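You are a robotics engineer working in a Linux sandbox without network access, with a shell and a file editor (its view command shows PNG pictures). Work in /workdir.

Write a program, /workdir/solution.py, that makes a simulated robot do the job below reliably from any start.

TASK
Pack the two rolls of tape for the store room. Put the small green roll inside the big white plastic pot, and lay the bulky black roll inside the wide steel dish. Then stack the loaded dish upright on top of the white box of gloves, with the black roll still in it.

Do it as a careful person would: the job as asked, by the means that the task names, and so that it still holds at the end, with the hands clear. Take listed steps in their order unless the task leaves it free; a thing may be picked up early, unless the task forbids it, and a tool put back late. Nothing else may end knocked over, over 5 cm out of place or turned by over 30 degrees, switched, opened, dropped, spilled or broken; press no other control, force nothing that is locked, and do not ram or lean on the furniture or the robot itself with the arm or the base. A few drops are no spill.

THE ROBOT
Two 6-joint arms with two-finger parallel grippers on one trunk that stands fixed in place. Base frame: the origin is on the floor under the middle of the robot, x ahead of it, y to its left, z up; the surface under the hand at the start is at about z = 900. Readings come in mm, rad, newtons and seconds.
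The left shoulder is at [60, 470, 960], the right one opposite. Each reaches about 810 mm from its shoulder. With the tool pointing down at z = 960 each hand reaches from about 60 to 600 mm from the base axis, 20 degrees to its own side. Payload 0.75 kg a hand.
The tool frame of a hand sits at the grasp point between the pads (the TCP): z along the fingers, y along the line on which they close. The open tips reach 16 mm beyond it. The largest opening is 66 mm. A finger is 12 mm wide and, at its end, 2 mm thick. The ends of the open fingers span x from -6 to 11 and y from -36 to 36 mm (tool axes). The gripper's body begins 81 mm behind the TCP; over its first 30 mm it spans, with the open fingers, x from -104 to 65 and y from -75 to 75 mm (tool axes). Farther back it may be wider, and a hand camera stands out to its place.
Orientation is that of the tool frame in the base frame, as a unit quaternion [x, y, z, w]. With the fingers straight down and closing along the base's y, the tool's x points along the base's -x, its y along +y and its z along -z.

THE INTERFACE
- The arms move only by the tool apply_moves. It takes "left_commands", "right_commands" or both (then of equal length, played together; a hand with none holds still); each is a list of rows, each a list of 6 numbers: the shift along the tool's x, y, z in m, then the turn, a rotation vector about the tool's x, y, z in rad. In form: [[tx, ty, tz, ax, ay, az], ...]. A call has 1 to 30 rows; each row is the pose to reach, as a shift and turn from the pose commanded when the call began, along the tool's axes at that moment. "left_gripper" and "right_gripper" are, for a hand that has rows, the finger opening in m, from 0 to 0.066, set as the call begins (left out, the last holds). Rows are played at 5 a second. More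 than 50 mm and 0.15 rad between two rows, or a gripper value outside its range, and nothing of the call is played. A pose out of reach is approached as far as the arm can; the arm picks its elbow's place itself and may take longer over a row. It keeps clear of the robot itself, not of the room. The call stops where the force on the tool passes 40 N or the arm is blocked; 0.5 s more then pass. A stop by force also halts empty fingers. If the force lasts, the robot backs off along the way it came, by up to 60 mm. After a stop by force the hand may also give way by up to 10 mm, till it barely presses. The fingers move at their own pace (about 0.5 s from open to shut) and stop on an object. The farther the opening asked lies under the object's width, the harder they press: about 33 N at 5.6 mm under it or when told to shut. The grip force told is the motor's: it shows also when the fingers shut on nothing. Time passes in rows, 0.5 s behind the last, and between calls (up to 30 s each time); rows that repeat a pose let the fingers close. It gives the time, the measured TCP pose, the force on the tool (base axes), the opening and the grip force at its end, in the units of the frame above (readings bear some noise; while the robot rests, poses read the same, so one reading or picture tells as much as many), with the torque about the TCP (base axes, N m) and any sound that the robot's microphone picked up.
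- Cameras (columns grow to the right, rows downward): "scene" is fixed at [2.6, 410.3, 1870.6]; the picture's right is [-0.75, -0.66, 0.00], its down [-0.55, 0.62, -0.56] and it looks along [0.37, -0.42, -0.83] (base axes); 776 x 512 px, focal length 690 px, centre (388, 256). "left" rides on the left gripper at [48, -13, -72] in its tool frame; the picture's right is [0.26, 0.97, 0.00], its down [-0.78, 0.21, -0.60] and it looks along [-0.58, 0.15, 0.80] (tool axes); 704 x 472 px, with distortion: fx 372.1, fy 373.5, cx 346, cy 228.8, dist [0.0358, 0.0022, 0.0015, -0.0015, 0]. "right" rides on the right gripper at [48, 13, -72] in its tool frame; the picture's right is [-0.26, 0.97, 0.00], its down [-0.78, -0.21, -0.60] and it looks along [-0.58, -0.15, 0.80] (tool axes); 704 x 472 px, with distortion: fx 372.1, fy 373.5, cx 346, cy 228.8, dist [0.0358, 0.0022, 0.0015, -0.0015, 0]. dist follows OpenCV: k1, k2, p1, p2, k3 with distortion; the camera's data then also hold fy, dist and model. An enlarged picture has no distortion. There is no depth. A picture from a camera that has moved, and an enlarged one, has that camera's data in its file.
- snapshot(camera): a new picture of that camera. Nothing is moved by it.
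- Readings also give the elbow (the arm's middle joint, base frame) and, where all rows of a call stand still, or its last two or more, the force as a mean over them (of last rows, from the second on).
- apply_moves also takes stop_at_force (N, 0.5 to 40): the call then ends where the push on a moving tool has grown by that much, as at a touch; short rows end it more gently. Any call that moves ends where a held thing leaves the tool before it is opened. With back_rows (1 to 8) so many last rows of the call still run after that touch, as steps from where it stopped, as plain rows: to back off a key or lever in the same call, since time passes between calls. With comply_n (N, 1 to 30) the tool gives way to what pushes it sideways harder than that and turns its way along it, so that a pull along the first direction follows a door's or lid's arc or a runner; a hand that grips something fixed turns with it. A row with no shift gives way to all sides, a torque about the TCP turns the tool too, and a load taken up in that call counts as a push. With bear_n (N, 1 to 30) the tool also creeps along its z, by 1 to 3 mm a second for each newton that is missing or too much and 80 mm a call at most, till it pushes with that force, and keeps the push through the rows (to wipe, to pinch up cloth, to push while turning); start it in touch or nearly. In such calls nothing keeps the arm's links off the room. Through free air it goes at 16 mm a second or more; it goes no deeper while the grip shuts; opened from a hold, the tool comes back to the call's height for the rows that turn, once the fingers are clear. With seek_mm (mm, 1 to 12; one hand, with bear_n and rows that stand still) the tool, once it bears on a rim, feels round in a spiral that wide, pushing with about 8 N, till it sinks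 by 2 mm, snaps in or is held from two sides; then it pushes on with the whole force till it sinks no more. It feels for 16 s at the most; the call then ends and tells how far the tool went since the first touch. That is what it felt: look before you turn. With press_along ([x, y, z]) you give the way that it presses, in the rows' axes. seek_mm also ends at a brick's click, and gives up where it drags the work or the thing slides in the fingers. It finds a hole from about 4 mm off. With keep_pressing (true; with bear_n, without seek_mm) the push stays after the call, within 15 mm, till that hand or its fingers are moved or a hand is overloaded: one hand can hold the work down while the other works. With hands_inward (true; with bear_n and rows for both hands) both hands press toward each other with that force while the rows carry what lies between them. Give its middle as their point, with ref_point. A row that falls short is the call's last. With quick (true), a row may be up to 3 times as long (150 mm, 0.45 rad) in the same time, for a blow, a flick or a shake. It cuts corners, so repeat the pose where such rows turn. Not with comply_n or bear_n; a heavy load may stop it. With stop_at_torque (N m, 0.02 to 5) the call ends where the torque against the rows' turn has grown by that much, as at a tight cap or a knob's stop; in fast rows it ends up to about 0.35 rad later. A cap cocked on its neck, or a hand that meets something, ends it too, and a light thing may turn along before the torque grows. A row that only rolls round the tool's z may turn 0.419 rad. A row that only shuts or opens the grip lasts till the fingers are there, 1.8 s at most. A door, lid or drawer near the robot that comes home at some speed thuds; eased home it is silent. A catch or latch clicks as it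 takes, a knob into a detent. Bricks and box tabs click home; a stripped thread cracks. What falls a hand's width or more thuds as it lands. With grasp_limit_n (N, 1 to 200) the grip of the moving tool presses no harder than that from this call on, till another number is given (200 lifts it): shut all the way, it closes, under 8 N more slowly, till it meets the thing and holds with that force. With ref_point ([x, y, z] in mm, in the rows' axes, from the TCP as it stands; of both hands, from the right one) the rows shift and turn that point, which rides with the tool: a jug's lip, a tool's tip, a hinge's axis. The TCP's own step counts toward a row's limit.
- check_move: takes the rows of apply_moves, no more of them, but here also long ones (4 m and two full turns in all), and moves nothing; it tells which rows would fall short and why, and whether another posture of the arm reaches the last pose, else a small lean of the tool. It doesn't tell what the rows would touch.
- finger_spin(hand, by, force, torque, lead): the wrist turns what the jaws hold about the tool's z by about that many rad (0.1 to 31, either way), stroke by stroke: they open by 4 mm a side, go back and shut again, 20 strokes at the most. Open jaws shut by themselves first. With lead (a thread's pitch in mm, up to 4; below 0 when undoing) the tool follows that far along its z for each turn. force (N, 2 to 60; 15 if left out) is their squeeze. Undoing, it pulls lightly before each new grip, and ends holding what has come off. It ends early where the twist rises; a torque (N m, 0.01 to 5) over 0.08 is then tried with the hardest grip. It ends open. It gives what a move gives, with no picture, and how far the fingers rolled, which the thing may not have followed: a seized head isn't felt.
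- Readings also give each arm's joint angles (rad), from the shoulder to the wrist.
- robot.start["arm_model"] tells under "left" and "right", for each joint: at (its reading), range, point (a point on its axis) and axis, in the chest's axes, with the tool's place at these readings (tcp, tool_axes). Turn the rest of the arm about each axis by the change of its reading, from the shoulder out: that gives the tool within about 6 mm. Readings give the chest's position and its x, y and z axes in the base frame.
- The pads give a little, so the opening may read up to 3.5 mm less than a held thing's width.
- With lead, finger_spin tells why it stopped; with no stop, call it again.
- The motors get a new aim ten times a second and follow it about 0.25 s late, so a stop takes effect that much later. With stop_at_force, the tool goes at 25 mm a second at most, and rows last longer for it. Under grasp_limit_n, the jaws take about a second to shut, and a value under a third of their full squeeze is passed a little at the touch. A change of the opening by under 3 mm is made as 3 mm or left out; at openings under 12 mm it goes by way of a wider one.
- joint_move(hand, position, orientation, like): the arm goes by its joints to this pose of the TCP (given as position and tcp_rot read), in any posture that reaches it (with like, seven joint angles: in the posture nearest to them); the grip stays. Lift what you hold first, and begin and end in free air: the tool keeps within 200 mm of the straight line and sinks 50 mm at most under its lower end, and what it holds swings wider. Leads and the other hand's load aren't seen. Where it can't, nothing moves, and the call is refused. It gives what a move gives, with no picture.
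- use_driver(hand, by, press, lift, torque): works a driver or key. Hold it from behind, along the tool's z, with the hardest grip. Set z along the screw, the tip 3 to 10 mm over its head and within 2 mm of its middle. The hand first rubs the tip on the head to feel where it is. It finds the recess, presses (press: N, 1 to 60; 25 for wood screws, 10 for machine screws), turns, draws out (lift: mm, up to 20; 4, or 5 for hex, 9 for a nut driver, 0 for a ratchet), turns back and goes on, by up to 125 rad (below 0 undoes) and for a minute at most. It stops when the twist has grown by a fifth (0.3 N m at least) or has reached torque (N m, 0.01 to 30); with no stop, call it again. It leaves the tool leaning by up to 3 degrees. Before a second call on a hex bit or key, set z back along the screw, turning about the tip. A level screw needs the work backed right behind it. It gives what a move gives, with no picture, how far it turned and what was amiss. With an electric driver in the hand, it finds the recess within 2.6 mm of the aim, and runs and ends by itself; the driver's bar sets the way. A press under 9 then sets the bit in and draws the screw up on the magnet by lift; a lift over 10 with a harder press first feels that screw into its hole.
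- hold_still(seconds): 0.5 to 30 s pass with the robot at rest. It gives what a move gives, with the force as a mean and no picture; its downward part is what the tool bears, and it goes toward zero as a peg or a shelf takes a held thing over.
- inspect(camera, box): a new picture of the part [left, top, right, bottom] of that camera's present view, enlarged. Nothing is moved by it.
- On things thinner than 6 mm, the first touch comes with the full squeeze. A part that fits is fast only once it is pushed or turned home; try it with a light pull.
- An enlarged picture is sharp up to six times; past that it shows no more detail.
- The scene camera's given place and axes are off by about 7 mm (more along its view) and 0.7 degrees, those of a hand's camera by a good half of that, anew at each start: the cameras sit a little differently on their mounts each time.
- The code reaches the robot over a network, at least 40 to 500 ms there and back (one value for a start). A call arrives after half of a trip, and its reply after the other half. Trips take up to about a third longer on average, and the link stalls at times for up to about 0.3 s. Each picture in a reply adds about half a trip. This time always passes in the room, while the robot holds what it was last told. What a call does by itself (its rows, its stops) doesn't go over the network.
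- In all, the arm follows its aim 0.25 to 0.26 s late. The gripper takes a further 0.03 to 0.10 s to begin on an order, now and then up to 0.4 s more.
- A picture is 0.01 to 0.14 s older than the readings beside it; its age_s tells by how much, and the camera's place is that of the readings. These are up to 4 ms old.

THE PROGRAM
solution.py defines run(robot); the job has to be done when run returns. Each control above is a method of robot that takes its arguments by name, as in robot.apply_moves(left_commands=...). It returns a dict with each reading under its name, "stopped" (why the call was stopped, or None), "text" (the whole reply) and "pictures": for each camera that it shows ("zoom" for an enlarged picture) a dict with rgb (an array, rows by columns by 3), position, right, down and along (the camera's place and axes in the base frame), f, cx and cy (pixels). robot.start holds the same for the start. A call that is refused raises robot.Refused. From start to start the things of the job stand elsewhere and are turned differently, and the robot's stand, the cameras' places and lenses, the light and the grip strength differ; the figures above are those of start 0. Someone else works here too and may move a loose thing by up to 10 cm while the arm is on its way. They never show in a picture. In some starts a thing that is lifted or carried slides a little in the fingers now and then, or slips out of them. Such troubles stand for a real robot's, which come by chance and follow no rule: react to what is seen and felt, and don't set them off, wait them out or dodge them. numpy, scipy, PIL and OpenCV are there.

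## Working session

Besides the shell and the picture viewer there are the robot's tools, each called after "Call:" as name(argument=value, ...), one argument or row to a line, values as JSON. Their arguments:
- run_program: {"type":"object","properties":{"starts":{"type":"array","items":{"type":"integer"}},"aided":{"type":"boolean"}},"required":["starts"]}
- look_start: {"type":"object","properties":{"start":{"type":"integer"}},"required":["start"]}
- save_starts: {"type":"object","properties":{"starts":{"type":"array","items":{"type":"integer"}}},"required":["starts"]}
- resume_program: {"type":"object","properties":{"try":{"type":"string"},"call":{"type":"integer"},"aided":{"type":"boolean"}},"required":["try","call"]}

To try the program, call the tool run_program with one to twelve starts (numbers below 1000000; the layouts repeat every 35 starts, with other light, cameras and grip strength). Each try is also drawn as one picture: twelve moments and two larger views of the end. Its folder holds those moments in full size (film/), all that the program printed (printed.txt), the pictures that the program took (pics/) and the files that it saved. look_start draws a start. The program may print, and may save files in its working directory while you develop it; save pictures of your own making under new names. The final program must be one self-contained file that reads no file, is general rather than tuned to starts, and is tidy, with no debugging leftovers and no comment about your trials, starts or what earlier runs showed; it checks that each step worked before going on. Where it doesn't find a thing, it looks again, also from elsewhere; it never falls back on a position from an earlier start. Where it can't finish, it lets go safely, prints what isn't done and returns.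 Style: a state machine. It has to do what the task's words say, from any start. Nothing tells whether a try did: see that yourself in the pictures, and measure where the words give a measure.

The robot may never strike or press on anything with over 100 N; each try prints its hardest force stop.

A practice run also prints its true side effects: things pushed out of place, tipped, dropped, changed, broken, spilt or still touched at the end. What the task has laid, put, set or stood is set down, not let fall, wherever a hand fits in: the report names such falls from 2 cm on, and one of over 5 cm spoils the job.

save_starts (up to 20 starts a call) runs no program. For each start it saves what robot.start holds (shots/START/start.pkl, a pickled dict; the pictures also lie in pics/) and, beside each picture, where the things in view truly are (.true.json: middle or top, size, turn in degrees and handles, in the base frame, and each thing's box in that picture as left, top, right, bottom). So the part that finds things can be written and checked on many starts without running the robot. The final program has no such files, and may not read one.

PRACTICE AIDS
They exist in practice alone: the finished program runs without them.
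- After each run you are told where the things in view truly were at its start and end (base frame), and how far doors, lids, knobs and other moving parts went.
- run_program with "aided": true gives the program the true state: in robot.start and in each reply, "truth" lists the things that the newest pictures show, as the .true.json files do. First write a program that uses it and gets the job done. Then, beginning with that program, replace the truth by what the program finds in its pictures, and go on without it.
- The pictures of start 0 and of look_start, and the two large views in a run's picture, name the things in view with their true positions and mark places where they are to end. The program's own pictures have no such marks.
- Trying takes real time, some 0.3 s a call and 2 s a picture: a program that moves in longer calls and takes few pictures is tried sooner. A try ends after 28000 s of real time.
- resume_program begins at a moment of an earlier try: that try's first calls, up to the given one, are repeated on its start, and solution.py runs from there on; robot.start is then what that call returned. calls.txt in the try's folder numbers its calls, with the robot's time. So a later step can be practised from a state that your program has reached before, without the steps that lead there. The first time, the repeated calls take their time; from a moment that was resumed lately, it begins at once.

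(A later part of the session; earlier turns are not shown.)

```bash
cd /workdir; for s in 5 8 12 34; do echo == $s; grep -A2 "SET_DOWN dish" runs/016_start$s/trace.txt | tail -n 2| cut -c1-330; done; echo; grep -B9 "^While" runs/016_start8/trace.txt | cut -c1-190; grep -B12 -A6 "^While" runs/016_start12/trace.txt | cut -c1-190;  grep -B9 -A3 "^While" runs/016_start34/trace.txt | cut -c1-190
```

```text
== 5
   feel True 1024:12.2/-9(1011,t4) 1017:6.9/-9(996,t2) 1011:0.6/-5(982,t1) 1006:-0.6/-11(974,t2) 1002:-2.7/2(968,t2) 999:0.5/-10(968,t2) 996:2.9/1(968,t1) 993:2.1/1(966,t1) 990:4.7/5(967,t2) 990:4.6/10(967,t2) xy [-0.3  1.7]
   hold gap 2.4 [470.  -50.5 995. ]  TRUE [535.0, -29.0] z964.0 t2  TRUE [540.0, -30.0] z900.0 t0
== 8
   feel True 1024:1.3/-6(1008,t6) 1017:4.1/0(1001,t5) 1011:-1.8/-2(988,t3) 1006:1.7/3(986,t3) 1002:-0.3/2(979,t3) 999:-0.6/1(976,t3) 996:0.6/3(974,t3) 993:-0.9/2(969,t3) 990:1.7/3(969,t4) 987:3.2/1(969,t4) 984:5.1/7(969,t4) 984:4.6/5(969,t5) xy [ 0.2 -1.3]
   hold gap 3.2 [575.4  57.7 988.9]  TRUE [641.0, 88.0] z961.0 t5  TRUE [640.0, 70.0] z900.0 t0
== 12
   feel True 1031:5.8/-10(996,t2) 1024:19.0/-12(1002,t2) 1018:4.1/-11(970,t6) 1013:3.9/-8(969,t4) 1009:5.7/2(968,t3) 1006:3.6/11(966,t0) 1006:3.1/7(966,t1) xy [ 0.1 -4.4]
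   hold gap 2.7 [ 515.4   40.5 1009.6]  TRUE [584.0, 34.0] z964.0 t1  TRUE [590.0, 20.0] z900.0 t0
== 34
   feel True 1027:8.0/-4(1010,t5) 1020:10.3/2(1004,t4) 1014:1.6/-12(987,t2) 1009:-0.6/-10(977,t1) 1005:1.9/-6(976,t1) 1002:1.0/2(973,t2) 999:-1.7/2(967,t2) 996:1.0/6(967,t2) 993:3.1/10(967,t3) 993:2.8/11(968,t3) xy [ 0.6 -0.2]
   hold gap 3.6 [515.1 187.6 995.8]  TRUE [541.0, 121.0] z963.0 t3  TRUE [540.0, 120.0] z900.0 t0

   gap 21.4 grip 0 [392.9 265.2 957.1]
[55] t92 CHECK green roll left 
[58] t95 SURVEY green roll left 
[61] t104 PREVIEW black roll right 
   [64] hand dish [415.5  60.4 903.6] tilt1.0 q0.77 s0.99 near [416.   53.1 900. ]  TRUE [416.0, 56.0] z900.0 t0
   shift [-13.7  13.7   0. ]
[65] t113 PICK black roll right 
   [68] hand black roll [ 378.7 -300.1  901. ] tilt0.9 q0.96 s0.99 near [ 375.  -303.5  900. ]  TRUE [377.0, -301.0] z900.0 t0
   [71] hand black roll None near [ 375.6 -298.9  900.6]  TRUE [439.0, -356.0] z900.0 t0
While laying the black roll inside the dish: the black roll is no longer under the hand.
--
[78] t142 PREVIEW black roll right 
   [81] hand dish [411.1  58.1 902.4] tilt1.1 q0.85 s0.96 near [414.3  57.  902.1]  TRUE [416.0, 56.0] z900.0 t0
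   shift [-13.1  13.9   0. ]
[82] t152 PICK black roll right 
   [84] hand black roll [ 441.1 -359.   900.4] tilt1.2 q0.94 s1.00 near [ 438.4 -359.9  900. ]  TRUE [439.0, -356.0] z900.0 t0
   [87] hand black roll [ 437.1 -352.9  902.6] tilt0.6 q0.92 s0.77 near [ 437.8 -355.8  901.1]  TRUE [439.0, -356.0] z900.0 t0
   [93] last black roll [ 438.2 -353.3  901.8] tilt0.0 q0.99 s0.69 d [ 0.1  0.2 -0.6]
   feel True 967:7.2/4 958:5.3/7 939:-0.7/7 932:4.1/10 932:3.7/15 xy [2.6 0.7]
   gap 24.5 grip 33 [ 425.6 -398.2  935.3]
While laying the black roll inside the dish: the fingers have not closed on the wall of the black roll.
--
[153] t266 SURVEY black roll right 
   scene black roll [412.8  53.6 916.6] tilt0.0 q0.74 s1.00  TRUE [416.0, 49.0] z914.0 t0
[156] t274 PREVIEW dish left 
   [159] hand box of gloves [637.9  63.8 887.3] tilt0.5 q0.90 s0.79 near [640.2  71.2 900. ]  TRUE [640.0, 70.0] z900.0 t0
   shift [-15.7   5.    0. ]
[160] t282 PICK dish left 
   [162] hand black roll [424.6  51.5 913.5] tilt1.4 q0.99 s1.00 near [411.   44.4 916.6]  TRUE [416.0, 49.0] z914.0 t0
   [162] confirm dish [424.4  55.2 899.6] tilt1.3 q0.93 s0.45 aim [424.8  51.2 899.5] 8  TRUE [415.0, 53.0] z900.0 t0
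   [165] hand black roll [409.2  63.2 912.4] tilt1.6 q0.86 s0.24 near [422.2  54.6 911.1]  TRUE [416.0, 49.0] z914.0 t0
While stacking the loaded dish on the box of gloves: the dish is no longer under the hand.
--
   feel False 968:4.7/6 959:1.6/6 948:4.1/7 941:1.9/8 xy [-0.4 -1.5]
   gap 3.2 grip 34 [391.5  -5.7 938.5]
   hold gap 3.4 [392.5  -4.  947.6]  TRUE [414.0, 57.0] z905.0 t5  TRUE [640.0, 70.0] z900.0 t0
[196] t347 CARRY dish left Stance(azimuth=240, side=-1, pitch=-46)
   glance [-12.5  21.7   0. ]
   hold gap 3.4 [ 561.1   76.  1058.8]  TRUE [626.0, 104.0] z1031.0 t6  TRUE [640.0, 70.0] z900.0 t0
[200] t352 AIM dish left 
   [201] confirm box of gloves [625.7  75.8 890.7] tilt0.2 q0.63 s0.20 aim [646.2  69.2 892.1] 28  TRUE [640.0, 70.0] z900.0 t0
   [202] search box of gloves none
While stacking the loaded dish on the box of gloves: the box of gloves is not seen under the hand.
   gap 19.3 grip 22 [ 359.2 -242.6  933.1]
   hold gap 18.9 [ 353.4 -245.5  953. ]  TRUE [396.0, -267.0] z917.0 t2  TRUE [405.0, -67.0] z900.0 t0
[89] t135 CARRY black roll right Stance(azimuth=150, side=-1, pitch=12)
   glance [ 43.3 -25.    0. ]
   hold gap 18.3 [ 402.7  -86.1 1022.8]  TRUE [450.0, -83.0] z939.0 t20  TRUE [405.0, -67.0] z900.0 t0
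[93] t140 AIM black roll right 
   [94] confirm dish [402.3 -72.5 905. ] tilt0.3 q0.80 s0.18 aim [403.2 -70.3 902.2] 28  TRUE [405.0, -67.0] z900.0 t0
   hold gap 18.3 [ 358.4  -57.7 1006.4]  TRUE [405.0, -54.0] z923.0 t19  TRUE [405.0, -67.0] z900.0 t0
[98] t145 SET_DOWN black roll right Stance(azimuth=165, side=-1, pitch=12)
   feel True 997:1.9/2 987:6.8/-2 978:7.6/1 972:10.5/7 972:3.4/7 966:3.1/15 xy [0.7 0.7]
   hold gap 17.2 [356.9 -60.4 969.6]  TRUE [404.0, -64.0] z914.0 t0  TRUE [405.0, -67.0] z900.0 t0
   [106] confirm black roll [401.8 -65.9 909.5] tilt1.9 q0.59 s0.17 aim [403.6 -69.3 916.2] 16  TRUE [404.0, -64.0] z914.0 t0
While laying the black roll inside the dish: the black roll has not come to rest at the height expected.
[107] t156 RECOVER black roll right 
[108] t158 PUT_BACK black roll right 
   hold gap 17.2 [ 382.5 -305.7  985. ]  TRUE [401.0, -264.0] z925.0 t2  TRUE [405.0, -67.0] z900.0 t0
   feel True 965:-2.4/1 961:-2.3/-1 957:1.5/-0 953:3.8/4 949:7.0/16 xy [0.8 0.7]
   gap 28.3 grip 0 [ 379.6 -306.9  952.2]
[117] t174 SURVEY black roll right 
   scene pot [379.3 166.5 900. ] tilt0.0 q0.66 s0.74  TRUE [390.0, 186.0] z900.0 t0
   glance [-25.   0.   0.]
   hold gap 12.6 [ 356.4  178.1 1095.8]  TRUE [358.0, 152.0] z1072.0 t6  TRUE [390.0, 186.0] z900.0 t0
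[39] t71 AIM green roll left 
   [40] confirm pot [394.  186.1 900.9] tilt0.6 q0.50 s0.42 aim [379.3 166.5 900. ] 28  TRUE [390.0, 186.0] z900.0 t0
   hold gap 12.6 [ 377.   175.3 1085.8]  TRUE [379.0, 149.0] z1062.0 t5  TRUE [390.0, 186.0] z900.0 t0
[46] t77 SET_DOWN green roll left Stance(azimuth=105, side=1, pitch=0)
   feel True 1072:0.0/-3 1062:-1.8/-9 1052:4.4/6 1042:5.5/19 xy [ 1.1 -2.1]
   hold gap 12.9 [ 381.3  173.9 1048. ]  TRUE [382.0, 149.0] z1025.0 t6  TRUE [390.0, 185.0] z899.0 t1
While putting the green roll inside the pot: the green roll has not come to rest at the height expected.
[52] t85 RECOVER green roll left 
[53] t87 PUT_BACK green roll left 
   hold gap 12.6 [415.5 380.9 980.6]  TRUE [438.0, 376.0] z958.0 t6  TRUE [390.0, 186.0] z900.0 t0
```

```bash
cd /workdir; ls; wc -l src/*.py; cat dev/build.sh; cat src/a_head.py src/b_vision.py
```

```text
dev
pics
runs
shots
solution.py
src
start0
view
   60 src/a_head.py
  550 src/b_vision.py
  256 src/c_arm.py
  165 src/d_bench.py
  308 src/e_plan.py
  382 src/f_job.py
 1721 total
#!/bin/bash
cd /workdir; cat src/[a-f]_*.py > solution.py; [ "$1" = clean ] || cat dev/trace.py >> solution.py; python -c "import ast;ast.parse(open('solution.py').read())"; wc -l solution.py
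"""Pack two rolls of tape: green into the pot, black into the dish, the dish onto the glove box.

Units are mm and degrees in the base frame.  Things are found by fitting their known shapes to
edges in the pictures: coarsely with the scene camera, finely with the camera of the working hand.
"""
from copy import copy
from dataclasses import dataclass, replace
from enum import Enum, auto
from functools import cached_property
from itertools import product

import cv2
import numpy as np
from scipy.ndimage import maximum_filter1d
from scipy.optimize import least_squares
from scipy.spatial.transform import Rotation as Rot

UP = np.array([0.0, 0.0, 1.0])
BENCH_Z = 900.0
OPEN = 66.0


def pairwise(items):
    return zip(items, items[1:])


def unit(v):
    return v / np.linalg.norm(v, axis=-1, keepdims=True)


def heading(degrees):
    a = np.radians(degrees)
    return np.stack([np.cos(a), np.sin(a), np.zeros_like(a)], axis=-1)


def bearing(v):
    return float(np.degrees(np.arctan2(v[1], v[0])))


def apart(a, b):
    """Horizontal distance."""
    return np.linalg.norm(np.asarray(a)[..., :2] - np.asarray(b)[..., :2], axis=-1)


def angle_between(a, b):
    return float(np.degrees(np.arccos(np.clip(unit(a) @ unit(b), -1, 1))))


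def turn_onto(a, b):
    """The shortest rotation that takes direction a to direction b."""
    axis = np.cross(unit(a), unit(b))
    return Rot.from_rotvec(axis / (np.linalg.norm(axis) + 1e-12) * np.radians(angle_between(a, b)))


def yaw(degrees):
    return Rot.from_euler("z", degrees, degrees=True)


class Trouble(Exception):
    """A step has not worked; the text tells what was seen or felt."""

# ---------------------------------------------------------------------------------- pictures

class View:
    """One picture with its camera model and the colour channels derived from it."""

    def __init__(self, picture, white=None):
        self.rgb = np.asarray(picture["rgb"], np.float32)
        self.origin = np.array(picture["position"], float)
        self.axes = np.array([picture["right"], picture["down"], picture["along"]], float)
        self.focal = np.array([picture["f"], picture.get("fy", picture["f"])])
        self.centre = np.array([picture["cx"], picture["cy"]])
        self.dist = np.array(picture.get("dist", np.zeros(5)), float)
        self.usable = np.ones(self.rgb.shape[:2], np.float32)
        self.white = self._bench_colour() if white is None else white
        self._tensors = {}

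    def _bench_colour(self):
        pixels = self.rgb[::4, ::4].reshape(-1, 3)
        grey = pixels.mean(axis=1)
        low, high = np.percentile(grey, [62, 92])
        return np.median(pixels[(grey >= low) & (grey <= high)], axis=0) + 1.0

    @cached_property
    def channels(self):
        """Brightness and colour relative to the bench, for edges."""
        return self._mix(cv2.GaussianBlur(self.rgb, (0, 0), 0.6) / self.white.astype(np.float32))

    @cached_property
    def tones(self):
        """The same as logarithms, for the colour of surfaces in light or shade."""
        smooth = cv2.GaussianBlur(self.rgb, (0, 0), 0.7) / self.white.astype(np.float32)
        return self._mix(np.log((smooth + 0.12) / 1.12))

    @staticmethod
    def _mix(image):
        r, g, b = cv2.split(image)
        return {"light": (r + g + b) / 3, "green": g - (r + b) / 2, "warm": r - b}

    def project(self, points):
        return self.to_pixels((np.asarray(points) - self.origin) @ self.axes.T)

    def to_pixels(self, local):
        depth = np.maximum(local[..., 2], 1.0)
        x, y = local[..., 0] / depth, local[..., 1] / depth
        if self.dist.any():
            k1, k2, p1, p2, k3 = self.dist
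            r = np.minimum(x * x + y * y, 4.0)
            gain = 1 + r * (k1 + r * (k2 + r * k3))
            x, y = (x * gain + 2 * p1 * x * y + p2 * (r + 2 * x * x),
                    y * gain + 2 * p2 * x * y + p1 * (r + 2 * y * y))
        return np.stack([x, y], axis=-1) * self.focal + self.centre

    def scale_at(self, point):
        """Pixels for each mm."""
        return self.focal[0] / max((point - self.origin) @ self.axes[2], 20.0)

    def sample(self, image, pixels, outside=None):
        flat = np.clip(pixels, -1e4, 1e4).reshape(-1, 2).astype(np.float32)
        count = len(flat)
        flat = np.resize(flat, (-(-count // 512), 512, 2))
        border = cv2.BORDER_REPLICATE if outside is None else cv2.BORDER_CONSTANT
        values = cv2.remap(image, flat, None, cv2.INTER_LINEAR, borderMode=border, borderValue=outside or 0)
        return values.reshape(-1)[:count].reshape(pixels.shape[:-1])

    def sees(self, pixels):
        return self.sample(self.usable, pixels, outside=0) > 0.99

    def without(self, solids, margin):
        """The view with the outlines of convex solids, widened by a margin in mm, marked as unusable."""
        view = copy(self)
        view.usable, view._tensors = self.usable.copy(), {}
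        for solid in solids:
            local = (solid - self.origin) @ self.axes.T
            local = local[local[:, 2] > 4]
            if len(local) > 2:
                hull = cv2.convexHull(np.clip(self.to_pixels(local), -5000, 5000).round().astype(np.int32))
                width = margin * self.focal[0] / max(local[:, 2].max(), 60.0)
                cv2.fillConvexPoly(view.usable, hull, 0.0)
                cv2.polylines(view.usable, [hull], True, 0.0, 2 * int(width) + 1)
        return view

    def edge_directions(self, blur):
        """Two images that hold the doubled direction of the local edge, near 1 long on a clear edge."""
        blur = round(blur, 1)
        if blur not in self._tensors:
            xx = yy = xy = 0
            for image in self.tones.values():
                image = cv2.GaussianBlur(image, (0, 0), 0.3 + 0.3 * blur)
                gx = cv2.Sobel(image, cv2.CV_32F, 1, 0, scale=0.125)
                gy = cv2.Sobel(image, cv2.CV_32F, 0, 1, scale=0.125)
                xx, yy, xy = xx + gx * gx, yy + gy * gy, xy + gx * gy
            xx, yy, xy = (cv2.GaussianBlur(m * self.usable, (0, 0), blur) for m in (xx, yy, xy))
            total = xx + yy + (0.012 / np.sqrt(blur)) ** 2
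            self._tensors[blur] = ((xx - yy) / total, 2 * xy / total)
        return self._tensors[blur]

    def find_edges(self, pixels, normals, channel, sign, reach):
        """Offsets along the normals to the clearest edge nearby, and its contrast."""
        steps = np.arange(-reach - 1, reach + 1.01, 0.5)
        line = pixels[:, None] + steps[:, None] * normals[:, None]
        along = np.stack([-normals[:, 1], normals[:, 0]], axis=-1)[:, None]
        values = sum(self.sample(self.channels[channel], line + k * along) for k in (-1, 0, 1)) / 3
        rise = values[:, 4:] - values[:, :-4]
        rise = np.abs(rise) if sign == 0 else rise * sign
        free = self.sees(line)
        rise = np.where(free[:, 4:] & free[:, :-4], rise, 0.0)
        steps = steps[2:-2]
        peak = np.zeros_like(rise, bool)
        peak[:, 1:-1] = (rise[:, 1:-1] >= rise[:, :-2]) & (rise[:, 1:-1] > rise[:, 2:])
        merit = np.where(peak, np.sqrt(np.maximum(rise, 0)), 0) * np.exp(-0.7 * (steps / reach) ** 2)
        best = np.clip(merit.argmax(axis=1), 1, len(steps) - 2)
        rows = np.arange(len(pixels))
        before, top, after = (rise[rows, best + k] for k in (-1, 0, 1))
        shift = np.clip(0.25 * (after - before) / np.maximum(2 * top - before - after, 1e-6), -0.25, 0.25)
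        return steps[best] + shift, np.where(merit.max(axis=1) > 0, top, 0.0)


# ------------------------------------------------------------------------------------ shapes

@dataclass(frozen=True)
class Edge:
    """Points on one visible edge of a thing, and the way a channel changes along their normals."""
    points: np.ndarray
    tangents: np.ndarray
    normals: np.ndarray
    channel: str
    sign: int


@dataclass(frozen=True)
class Patch:
    """Points on a surface; at a share of them a channel has to lie between two bounds."""
    points: np.ndarray
    channel: str
    low: float
    high: float
    share: float = 0.8


@dataclass(frozen=True)
class Place:
    """Where a thing is: the middle of its underside, its upward axis and its turn about that."""
    foot: np.ndarray
    up: np.ndarray
    turn: float = 0.0
    quality: float = 0.0
    seen: float = 1.0

    @property
    def rotation(self):
        return turn_onto(UP, self.up) * yaw(self.turn)

    @property
    def tilt(self):
        return angle_between(self.up, UP)

    def at(self, height):
        return self.foot + height * self.up

    def to_base(self, points):
        return self.rotation.apply(points) + self.foot

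    def moved(self, shift):
        return replace(self, foot=self.foot + shift)

    def swung(self, turn, about):
        return replace(self, foot=about + turn.apply(self.foot - about), up=turn.apply(self.up))


SPOKES = heading(np.arange(0.0, 360.0, 5.0))


def circle(radius, height, channel, sign, keep=slice(None)):
    spokes = SPOKES[keep]
    return Edge(radius * spokes + height * UP, np.cross(UP, spokes), spokes, channel, sign)


def segment(a, b, normal, channel, sign, count):
    a, b = np.array(a, float), np.array(b, float)
    points = a + np.linspace(0.08, 0.92, count)[:, None] * (b - a)
    return Edge(points, np.tile(unit(b - a), (count, 1)), np.tile(normal, (count, 1)), channel, sign)


def ring(radius, height):
    return radius * SPOKES[::3] + height * UP


def flanks(eye, low, high, channel, sign, count):
    """The two straight outlines of a cone between the (radius, height) pairs low and high."""
    slope = (high[0] - low[0]) / (high[1] - low[1])
    cosine = (low[0] + slope * (eye[2] - low[1])) / max(np.hypot(eye[0], eye[1]), 1e-6)
    if abs(cosine) > 0.9:
        return []
    spokes = heading(bearing(eye) + np.degrees(np.arccos(cosine)) * np.array([-1, 1]))
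    return [segment(low[0] * s + low[1] * UP, high[0] * s + high[1] * UP, s, channel, sign, count) for s in spokes]


def through_opening(eye, radius, height, opening, top):
    """Which points of a circle inside a vessel can be seen through its opening."""
    points = radius * SPOKES + height * UP
    crossing = points + (eye - points) * (top - height) / max(eye[2] - height, 1.0)
    return np.hypot(crossing[:, 0], crossing[:, 1]) < opening


class Round:
    """A thing that looks the same however it is turned about its axis."""
    turns = turn_play = (0.0,)

    @cached_property
    def hull(self):
        return np.vstack([ring(self.foot_radius, 0), ring(self.radius, self.height)])

    @cached_property
    def columns(self):
        """Upright cylinders that cover the thing, as x, y, radius and height."""
        return np.array([[0, 0, self.radius, self.height]], float)


class Roll(Round):
    def __init__(self, name, radius, core, bore, height, core_edge, outline, face):
        self.name, self.radius, self.core, self.bore, self.height = name, radius, core, bore, height
        self.core_edge, self.outline, self.face = core_edge, outline, face
        self.foot_radius = radius

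    def edges(self, eye):
        facing = SPOKES @ eye - self.radius
        return [circle(self.core, self.height, *self.core_edge),
                circle(self.bore, self.height, "light", 0),
                circle(self.radius, self.height, *self.outline, facing < 0),
                circle(self.radius, 0, *self.outline, facing > 0),
                *flanks(eye, (self.radius, 0), (self.radius, self.height), *self.outline, 5)]

    def patches(self, eye):
        inner_wall = SPOKES[SPOKES @ eye < 0.4 * np.hypot(eye[0], eye[1])][::2]
        core = (self.bore + 0.6) * inner_wall + self.height * UP
        return [Patch(ring((self.core + self.radius) / 2, self.height), *self.face),
                Patch(core, "warm", 0.10, 9)]


class RollFace(Roll):
    """A roll of which only the upper face shows, as in the dish or in the hand."""

    def edges(self, eye):
        return super().edges(eye)[:2]


class Pot(Round):
    name = "pot"
    radius, height, floor, foot_radius = 62.0, 130.0, 4.0, 54.0

    def edges(self, eye):
        slope = (self.radius - self.foot_radius) / self.height
        facing = SPOKES @ eye - self.foot_radius - slope * eye[2]
        return [circle(self.radius - 2, self.height, "light", 1),
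                circle(self.radius, self.height, "light", 0),
                circle(self.foot_radius, 2, "light", -1, facing > 0),
                *flanks(eye, (self.foot_radius, 0), (self.radius - 1, self.height), "light", 0, 10)]

    def patches(self, eye):
        points = np.vstack([ring(54, self.height), ring(35, self.height)])
        return [Patch(points, "light", -0.75, 9), Patch(points, "warm", -0.10, 0.10)]


class Dish(Round):
    name = "dish"
    radius, height, floor, floor_radius, foot_radius = 74.6, 42.0, 14.0, 62.9, 62.0

    def edges(self, eye):
        inside = through_opening(eye, self.floor_radius, self.floor, self.radius - 6, self.height)
        return [circle(self.radius, self.height - 1, "light", 0),
                circle(self.floor_radius, self.floor, "light", 0, inside)]

    def patches(self, eye):
        points = ring(68, self.height)
        return [Patch(points, "light", -9, -0.08), Patch(points, "warm", -0.15, 0.22)]


class Box:
    """White, with blue print and a light blue band on its top and a dark strip round its foot."""
    name = "box of gloves"
    length, width, height = 213.0, 120.0, 66.0
    radius = 60.0
    turns, turn_play = np.arange(0.0, 360.0, 5.0), (-4.0, 0.0, 4.0)
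    hull = np.array([(x, y, z) for x in (-107, 107) for y in (-61, 61) for z in (0, 66)], float)
    columns = np.array([(x, y, 33, 66) for x in (-81, -27, 27, 81) for y in (-33, 33)], float)

    def _row(self, y, half=100.0, count=14):
        return np.array([(x, y, self.height) for x in np.linspace(-half, half, count)])

    def _sides_facing(self, eye):
        return [y for y in (-self.width / 2, self.width / 2) if eye[1] * np.sign(y) > 0.25 * eye[2]]

    def edges(self, eye):
        x, y, z = self.length / 2, self.width / 2, self.height
        across, along = np.array([0.0, 1, 0]), np.array([1.0, 0, 0])
        lines = [(y - 2.5, "light", -1), (-35.5, "light", 1), (-y, "warm", -1)]
        return ([segment((-x, at, z), (x, at, z), across, channel, sign, 24) for at, channel, sign in lines]
                + [segment((s * x, -y, z), (s * x, y, z), s * along, "light", 0, 14) for s in (-1, 1)]
                + [segment((s * x, -y, z), (s * x, -37, z), s * along, "warm", 1, 5) for s in (-1, 1)]
                + [segment((s * 85, -13, z), (s * 85, 0, z), s * along, "warm", 1, 5) for s in (-1, 1)]
                + [segment((-x, at, 7), (x, at, 7), UP, "light", 1, 16) for at in self._sides_facing(eye)])

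    def patches(self, eye):
        blank = np.vstack([self._row(-28.0), self._row(33.0), self._row(10.0, count=10)])
        margins = np.vstack([self._row(y, half, count=2) for y in (-9, -1) for half in (92, 99)])
        return [Patch(np.vstack([self._row(-44.0, count=6), self._row(-55.0, count=7)]), "warm", -9, -0.07),
                Patch(self._row(-5.0, 82.0, count=19), "warm", -9, -0.15, 0.45),
                Patch(blank, "warm", -0.17, 0.08), Patch(blank, "light", -0.35, 9),
                Patch(margins, "warm", -0.17, 0.08, 0.9)]


GREEN = Roll("green roll", 31.0, 20.5, 17.3, 19.0, ("green", 1), ("green", -1), ("green", 0.16, 9))
BLACK_LOOKS = ("black roll", 57.5, 41.0, 38.0, 48.0, ("warm", -1), ("light", 1), ("light", -9, -0.55))
BLACK, BLACK_FACE = Roll(*BLACK_LOOKS), RollFace(*BLACK_LOOKS)
POT, DISH, BOX = Pot(), Dish(), Box()


# ----------------------------------------------------------------------------------- fitting

def in_picture(view, place, points, tangents, normals):
    """Pixels of edge points and their unit normals in the picture."""
    rotation = place.rotation
    world = rotation.apply(points) + place.foot
    pixels = view.project(world)
    along = unit(view.project(world + 0.5 * rotation.apply(tangents)) - pixels + 1e-9)
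    across = np.stack([along[:, 1], -along[:, 0]], axis=-1)
    outward = view.project(world + 0.5 * rotation.apply(normals)) - pixels
    return pixels, across * np.where((across * outward).sum(axis=1) < 0, -1, 1)[:, None]


def visible_edges(view, shape, place):
    eye = place.rotation.inv().apply(view.origin - place.foot)
    return [edge for edge in shape.edges(eye) if len(edge.points)]


def colour_match(view, shape, place, shifts):
    """For each shift of the thing, how well the colours of its surfaces agree, from 0 to 1."""
    rotation = place.rotation
    match = np.ones(len(shifts))
    for patch in shape.patches(rotation.inv().apply(view.origin - place.foot)):
        likely = match > 0.1
        if not likely.any():
            break
        pixels = view.project(rotation.apply(patch.points) + place.foot + shifts[likely, None])
        values = view.sample(view.tones[patch.channel], pixels)
        agree = np.clip(np.minimum(values - patch.low, patch.high - values) / 0.08 + 0.5, 0, 1)
        seen = view.sees(pixels)
        match[likely] *= np.minimum(((agree * seen).sum(axis=1) / patch.share + 0.6) / (seen.sum(axis=1) + 1), 1)
    return match


def search(view, shape, near, span, step, turns=None):
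    """Try a grid of level shifts round a place; gives (score, place) for the best of each turn."""
    line = np.arange(-span, span + step / 2, step)
    shifts = np.stack([*np.meshgrid(line, line), np.zeros((len(line), len(line)))], axis=-1).reshape(-1, 3)
    cosines, sines = view.edge_directions(float(np.clip(0.55 * step * view.scale_at(near.foot), 1.0, 5.0)))
    results = []
    for turn in [near.turn] if turns is None else turns:
        place = replace(near, turn=turn)
        colour = colour_match(view, shape, place, shifts)
        likely = colour > max(0.4 * colour.max(), 0.15)
        if not likely.any():
            continue
        edges = visible_edges(view, shape, place)
        points, tangents, normals = (np.vstack([getattr(e, part)[::2] for e in edges])
                                     for part in ("points", "tangents", "normals"))
        _, n = in_picture(view, place, points, tangents, normals)
        pixels = view.project(place.rotation.apply(points) + place.foot + shifts[likely, None])
        agree = (view.sample(cosines, pixels) * (n[:, 0] ** 2 - n[:, 1] ** 2)
                 + view.sample(sines, pixels) * 2 * n[:, 0] * n[:, 1])
        seen = view.sees(pixels)
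        score = (agree * seen).sum(axis=1) / (0.7 * seen.sum(axis=1) + 0.3 * len(points)) * colour[likely]
        results.append((score.max(), replace(place, foot=place.foot + shifts[likely][score.argmax()])))
    return results


def refine(view, shape, start, height_play, tilt_play, reach=5.0):
    """Fit the thing's edges to the picture; height and tilt are held near the start by their play."""
    pivot = start.at(shape.height)
    base = start.rotation

    def place_of(x):
        rotation = Rot.from_rotvec([x[3], x[4], 0], degrees=True) * base
        up = rotation.apply(UP)
        return Place(pivot + x[:3] - shape.height * up, up, start.turn + x[5])

    plays = np.array([100, 100, height_play, tilt_play, tilt_play, 30 if shape is BOX else 1e-2])
    scale = view.scale_at(pivot)
    slack = max(0.35 * scale, 0.7)
    x = np.zeros(6)
    for share in (1.0, 0.7, 0.45, 0.3, 0.2):
        place = place_of(x)
        points, targets, normals, weights, seen = [], [], [], [], []
        for edge in visible_edges(view, shape, place):
            pixels, n = in_picture(view, place, edge.points, edge.tangents, edge.normals)
            offset, contrast = view.find_edges(pixels, n, edge.channel, edge.sign, max(share * reach * scale, 2.0))
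            points.append(edge.points)
            targets.append(pixels + offset[:, None] * n)
            normals.append(n)
            seen.append(view.sees(pixels))
            weights.append(np.clip(contrast / 0.02 - 0.3, 0, 1) * seen[-1])
        points, targets, normals, weights, seen = map(np.concatenate, (points, targets, normals, weights, seen))

        def misses(x):
            trial = place_of(x)
            return ((view.project(trial.rotation.apply(points) + trial.foot) - targets) * normals).sum(axis=1)

        for _ in range(4):
            miss = misses(x)
            slopes = np.stack([(misses(x + 0.01 * e) - miss) / 0.01 for e in np.eye(6)], axis=-1)
            trust = weights / (1 + (miss / (slack * (1 + 3 * share ** 2))) ** 2) / (3 * slack) ** 2
            x = x - np.linalg.solve(slopes.T @ (slopes * trust[:, None]) + np.diag(plays ** -2.0),
                                    slopes.T @ (trust * miss) + x / plays ** 2)
    place = place_of(x)
    fitting = (weights * (np.abs(misses(x)) < 1.5 * slack)).sum() / max(seen.sum(), 30)
    return replace(place, quality=fitting * colour_match(view, shape, place, np.zeros((1, 3)))[0], seen=seen.mean())


def locate(view, shape, near, span, height_play=6.0, tilt_play=3.0, turns=None):
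    """The best fit of a thing within a span of where it is expected, or None."""
    step = float(np.clip(span / 14, 2.0, 4.0))
    found = sorted(search(view, shape, near, span, step, turns), key=lambda result: -result[0])
    fits = [refine(view, shape, place, height_play, tilt_play) for _, place in found[:2]]
    return max(fits, key=lambda place: place.quality, default=None)


def survey(view, shape, height=BENCH_Z):
    """Candidates for a thing anywhere on the reachable part of the bench, the best first."""
    found = []
    for x in (280, 420, 560, 700):
        for y in range(-560, 561, 140):
            near = Place(np.array([x, y, height], float), UP)
            found += search(view, shape, near, 72, 6.0 if shape is BOX else 3.0, shape.turns)
    best = []
    for _, place in sorted(found, key=lambda result: -result[0]):
        if len(best) < 3 and all(apart(place.foot, other.foot) > 25 for other in best):
            best.append(place)
    return best


def clutter(view):
    """Columns where the picture leaves room for something to stand, since no bare bench shows through."""
    light = cv2.GaussianBlur(view.tones["light"], (0, 0), 0.8)
    slope = np.hypot(cv2.Sobel(light, cv2.CV_32F, 1, 0), cv2.Sobel(light, cv2.CV_32F, 0, 1)) / 8
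    tinted = np.maximum(np.abs(view.tones["green"]), np.abs(view.tones["warm"])) > 0.12
    busy = (((slope > 0.022) | tinted | (light < -0.6)) & (view.usable > 0)).astype(np.uint8)
    size = int(60 * view.scale_at(np.array([500.0, 0.0, BENCH_Z]))) | 1
    busy = cv2.morphologyEx(busy, cv2.MORPH_CLOSE, cv2.getStructuringElement(cv2.MORPH_ELLIPSE, (size, size)))
    cells = np.stack(np.meshgrid(np.arange(150, 850, 14.0), np.arange(-700, 700, 14.0),
                                 BENCH_Z + np.arange(10, 131, 10.0), indexing="ij"), axis=-1)
    covered = view.sample(busy * view.usable, view.project(cells), outside=0) > 0.5
    heights = 10 * np.logical_and.accumulate(covered, axis=2).sum(axis=2).astype(np.uint8)
    heights = cv2.morphologyEx(heights, cv2.MORPH_OPEN, np.ones((3, 3), np.uint8))
    bare = ~covered[:, :, 0] & view.sees(view.project(cells[:, :, 0]))
    behind_front_edge = maximum_filter1d(np.cumsum(bare, axis=0), 15, axis=1) > 5
    keep = (heights >= 40) & behind_front_edge
    return np.column_stack([cells[keep][:, 0, :2], np.full(keep.sum(), 10.0), BENCH_Z + heights[keep]])


def room(points, columns):
    """For each point its distance from the nearest of some upright cylinders; below 0 inside one."""
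    beside = apart(points[:, None], columns) - columns[:, 2]
    above = points[:, None, 2] - columns[:, 3]
    outside = np.hypot(np.maximum(beside, 0), np.maximum(above, 0))
    return (outside + np.minimum(np.maximum(beside, above), 0)).min(axis=1, initial=500.0)


# ---------------------------------------------------------------------- the hand in its camera

def finger_point(side, gap, x, y, z):
    """A point of one finger in the tool frame; y counts outward from the inner face of its tip."""
    return np.array([x, side * (gap / 2 + y), z])


def finger_outline(gap):
    """Points and directions on the straight outlines of both fingers, and the side each belongs to."""
    ridges = [((8.2, 2.8, 16), (13.6, 13.5, -10), 12), ((-0.5, 0, 16), (7.3, 0, 16), 6),
              ((-14.5, 3.5, -21), (-1.4, 0, 16), 12)]
    points, directions, sides = [], [], []
    for side in (-1, 1):
        for a, b, count in ridges:
            edge = segment(finger_point(side, gap, *a), finger_point(side, gap, *b), UP, "light", 1, count)
            points.append(edge.points)
            directions.append(edge.tangents)
            sides += [side] * count
    return np.vstack(points), np.vstack(directions), np.array(sides)


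def finger_solids(gap):
    """Convex pieces that cover the fingers."""
    levels = [(16, -1.4, 8.2, 0, 2.8), (-30, -17.8, 17.8, 4.3, 23), (-38, -21, 23, 5, 27),
              (-47, -24, 28.5, 6, 28), (-56, -26, 26, 6.5, 28)]
    return [np.array([finger_point(side, gap, x, y, z) for z, x0, x1, y0, y1 in levels[k:k + 2]
                      for x in np.linspace(x0, x1, 4) for y in (y0, y1)])
            for side in (-1, 1) for k in range(len(levels) - 1)]


class HandCamera:
    """A hand's camera, whose place on its mount is measured from the fingers that it sees."""

    def __init__(self, side):
        self.nominal = np.array([48.3, -12.9 * side, -72.0])
        self.axes = np.array([[0.256 * side, 0.9667, 0], [-0.7755, 0.2054 * side, -0.597],
                              [-0.5772, 0.1527 * side, 0.8023]])
        self.origin, self.quality = self.nominal, 0.3
        self.brightest, self.white = 0, None

    @property
    def measured(self):
        return self.quality > 0.8

    def calibrate(self, picture):
        """The open fingers are dark, so they stand out in the brightest that each pixel has shown so far."""
        self.brightest = np.maximum(self.brightest, picture["rgb"])
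        view = View({**picture, "rgb": self.brightest})
        points, directions, sides = finger_outline(OPEN)
        origin = self.nominal

        def pixels_of(origin, points=points):
            return view.to_pixels((points - origin) @ self.axes.T)

        for reach in (45, 25, 12, 5, 3):
            pixels = pixels_of(origin)
            along = unit(pixels_of(origin, points + directions) - pixels)
            normals = sides[:, None] * np.stack([along[:, 1], -along[:, 0]], axis=-1)
            offset, contrast = view.find_edges(pixels, normals, "light", 1, reach)
            targets, clear = pixels + offset[:, None] * normals, contrast > 0.1

            def misses(origin):
                return np.r_[((pixels_of(origin) - targets) * normals).sum(axis=1) * clear, (origin - self.nominal) / 6]

            origin = least_squares(misses, origin, loss="cauchy", f_scale=max(reach / 6, 1)).x
        good = clear & (np.abs(misses(origin)[:-3]) < 1.2)
        quality = min(good[sides == side].mean() for side in (-1, 1))
        if quality > self.quality and np.linalg.norm(origin - self.nominal) < 15:
            self.origin, self.quality = origin, quality

    def view(self, picture, position, rotation, gap):
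        """A picture seen from a pose of the hand.  Shut fingers hide too much of the bench to judge its colour."""
        wide_open = gap > OPEN - 0.6
        if wide_open and self.quality < 0.95:
            self.calibrate(picture)
        view = View(picture, None if wide_open else self.white)
        self.white = view.white
        view.origin = position + rotation.apply(self.origin)
        view.axes = rotation.apply(self.axes)
        fingers = [position + rotation.apply(solid) for solid in finger_solids(gap)]
        return view.without(fingers, 1.0 if self.measured else 5.0)
```

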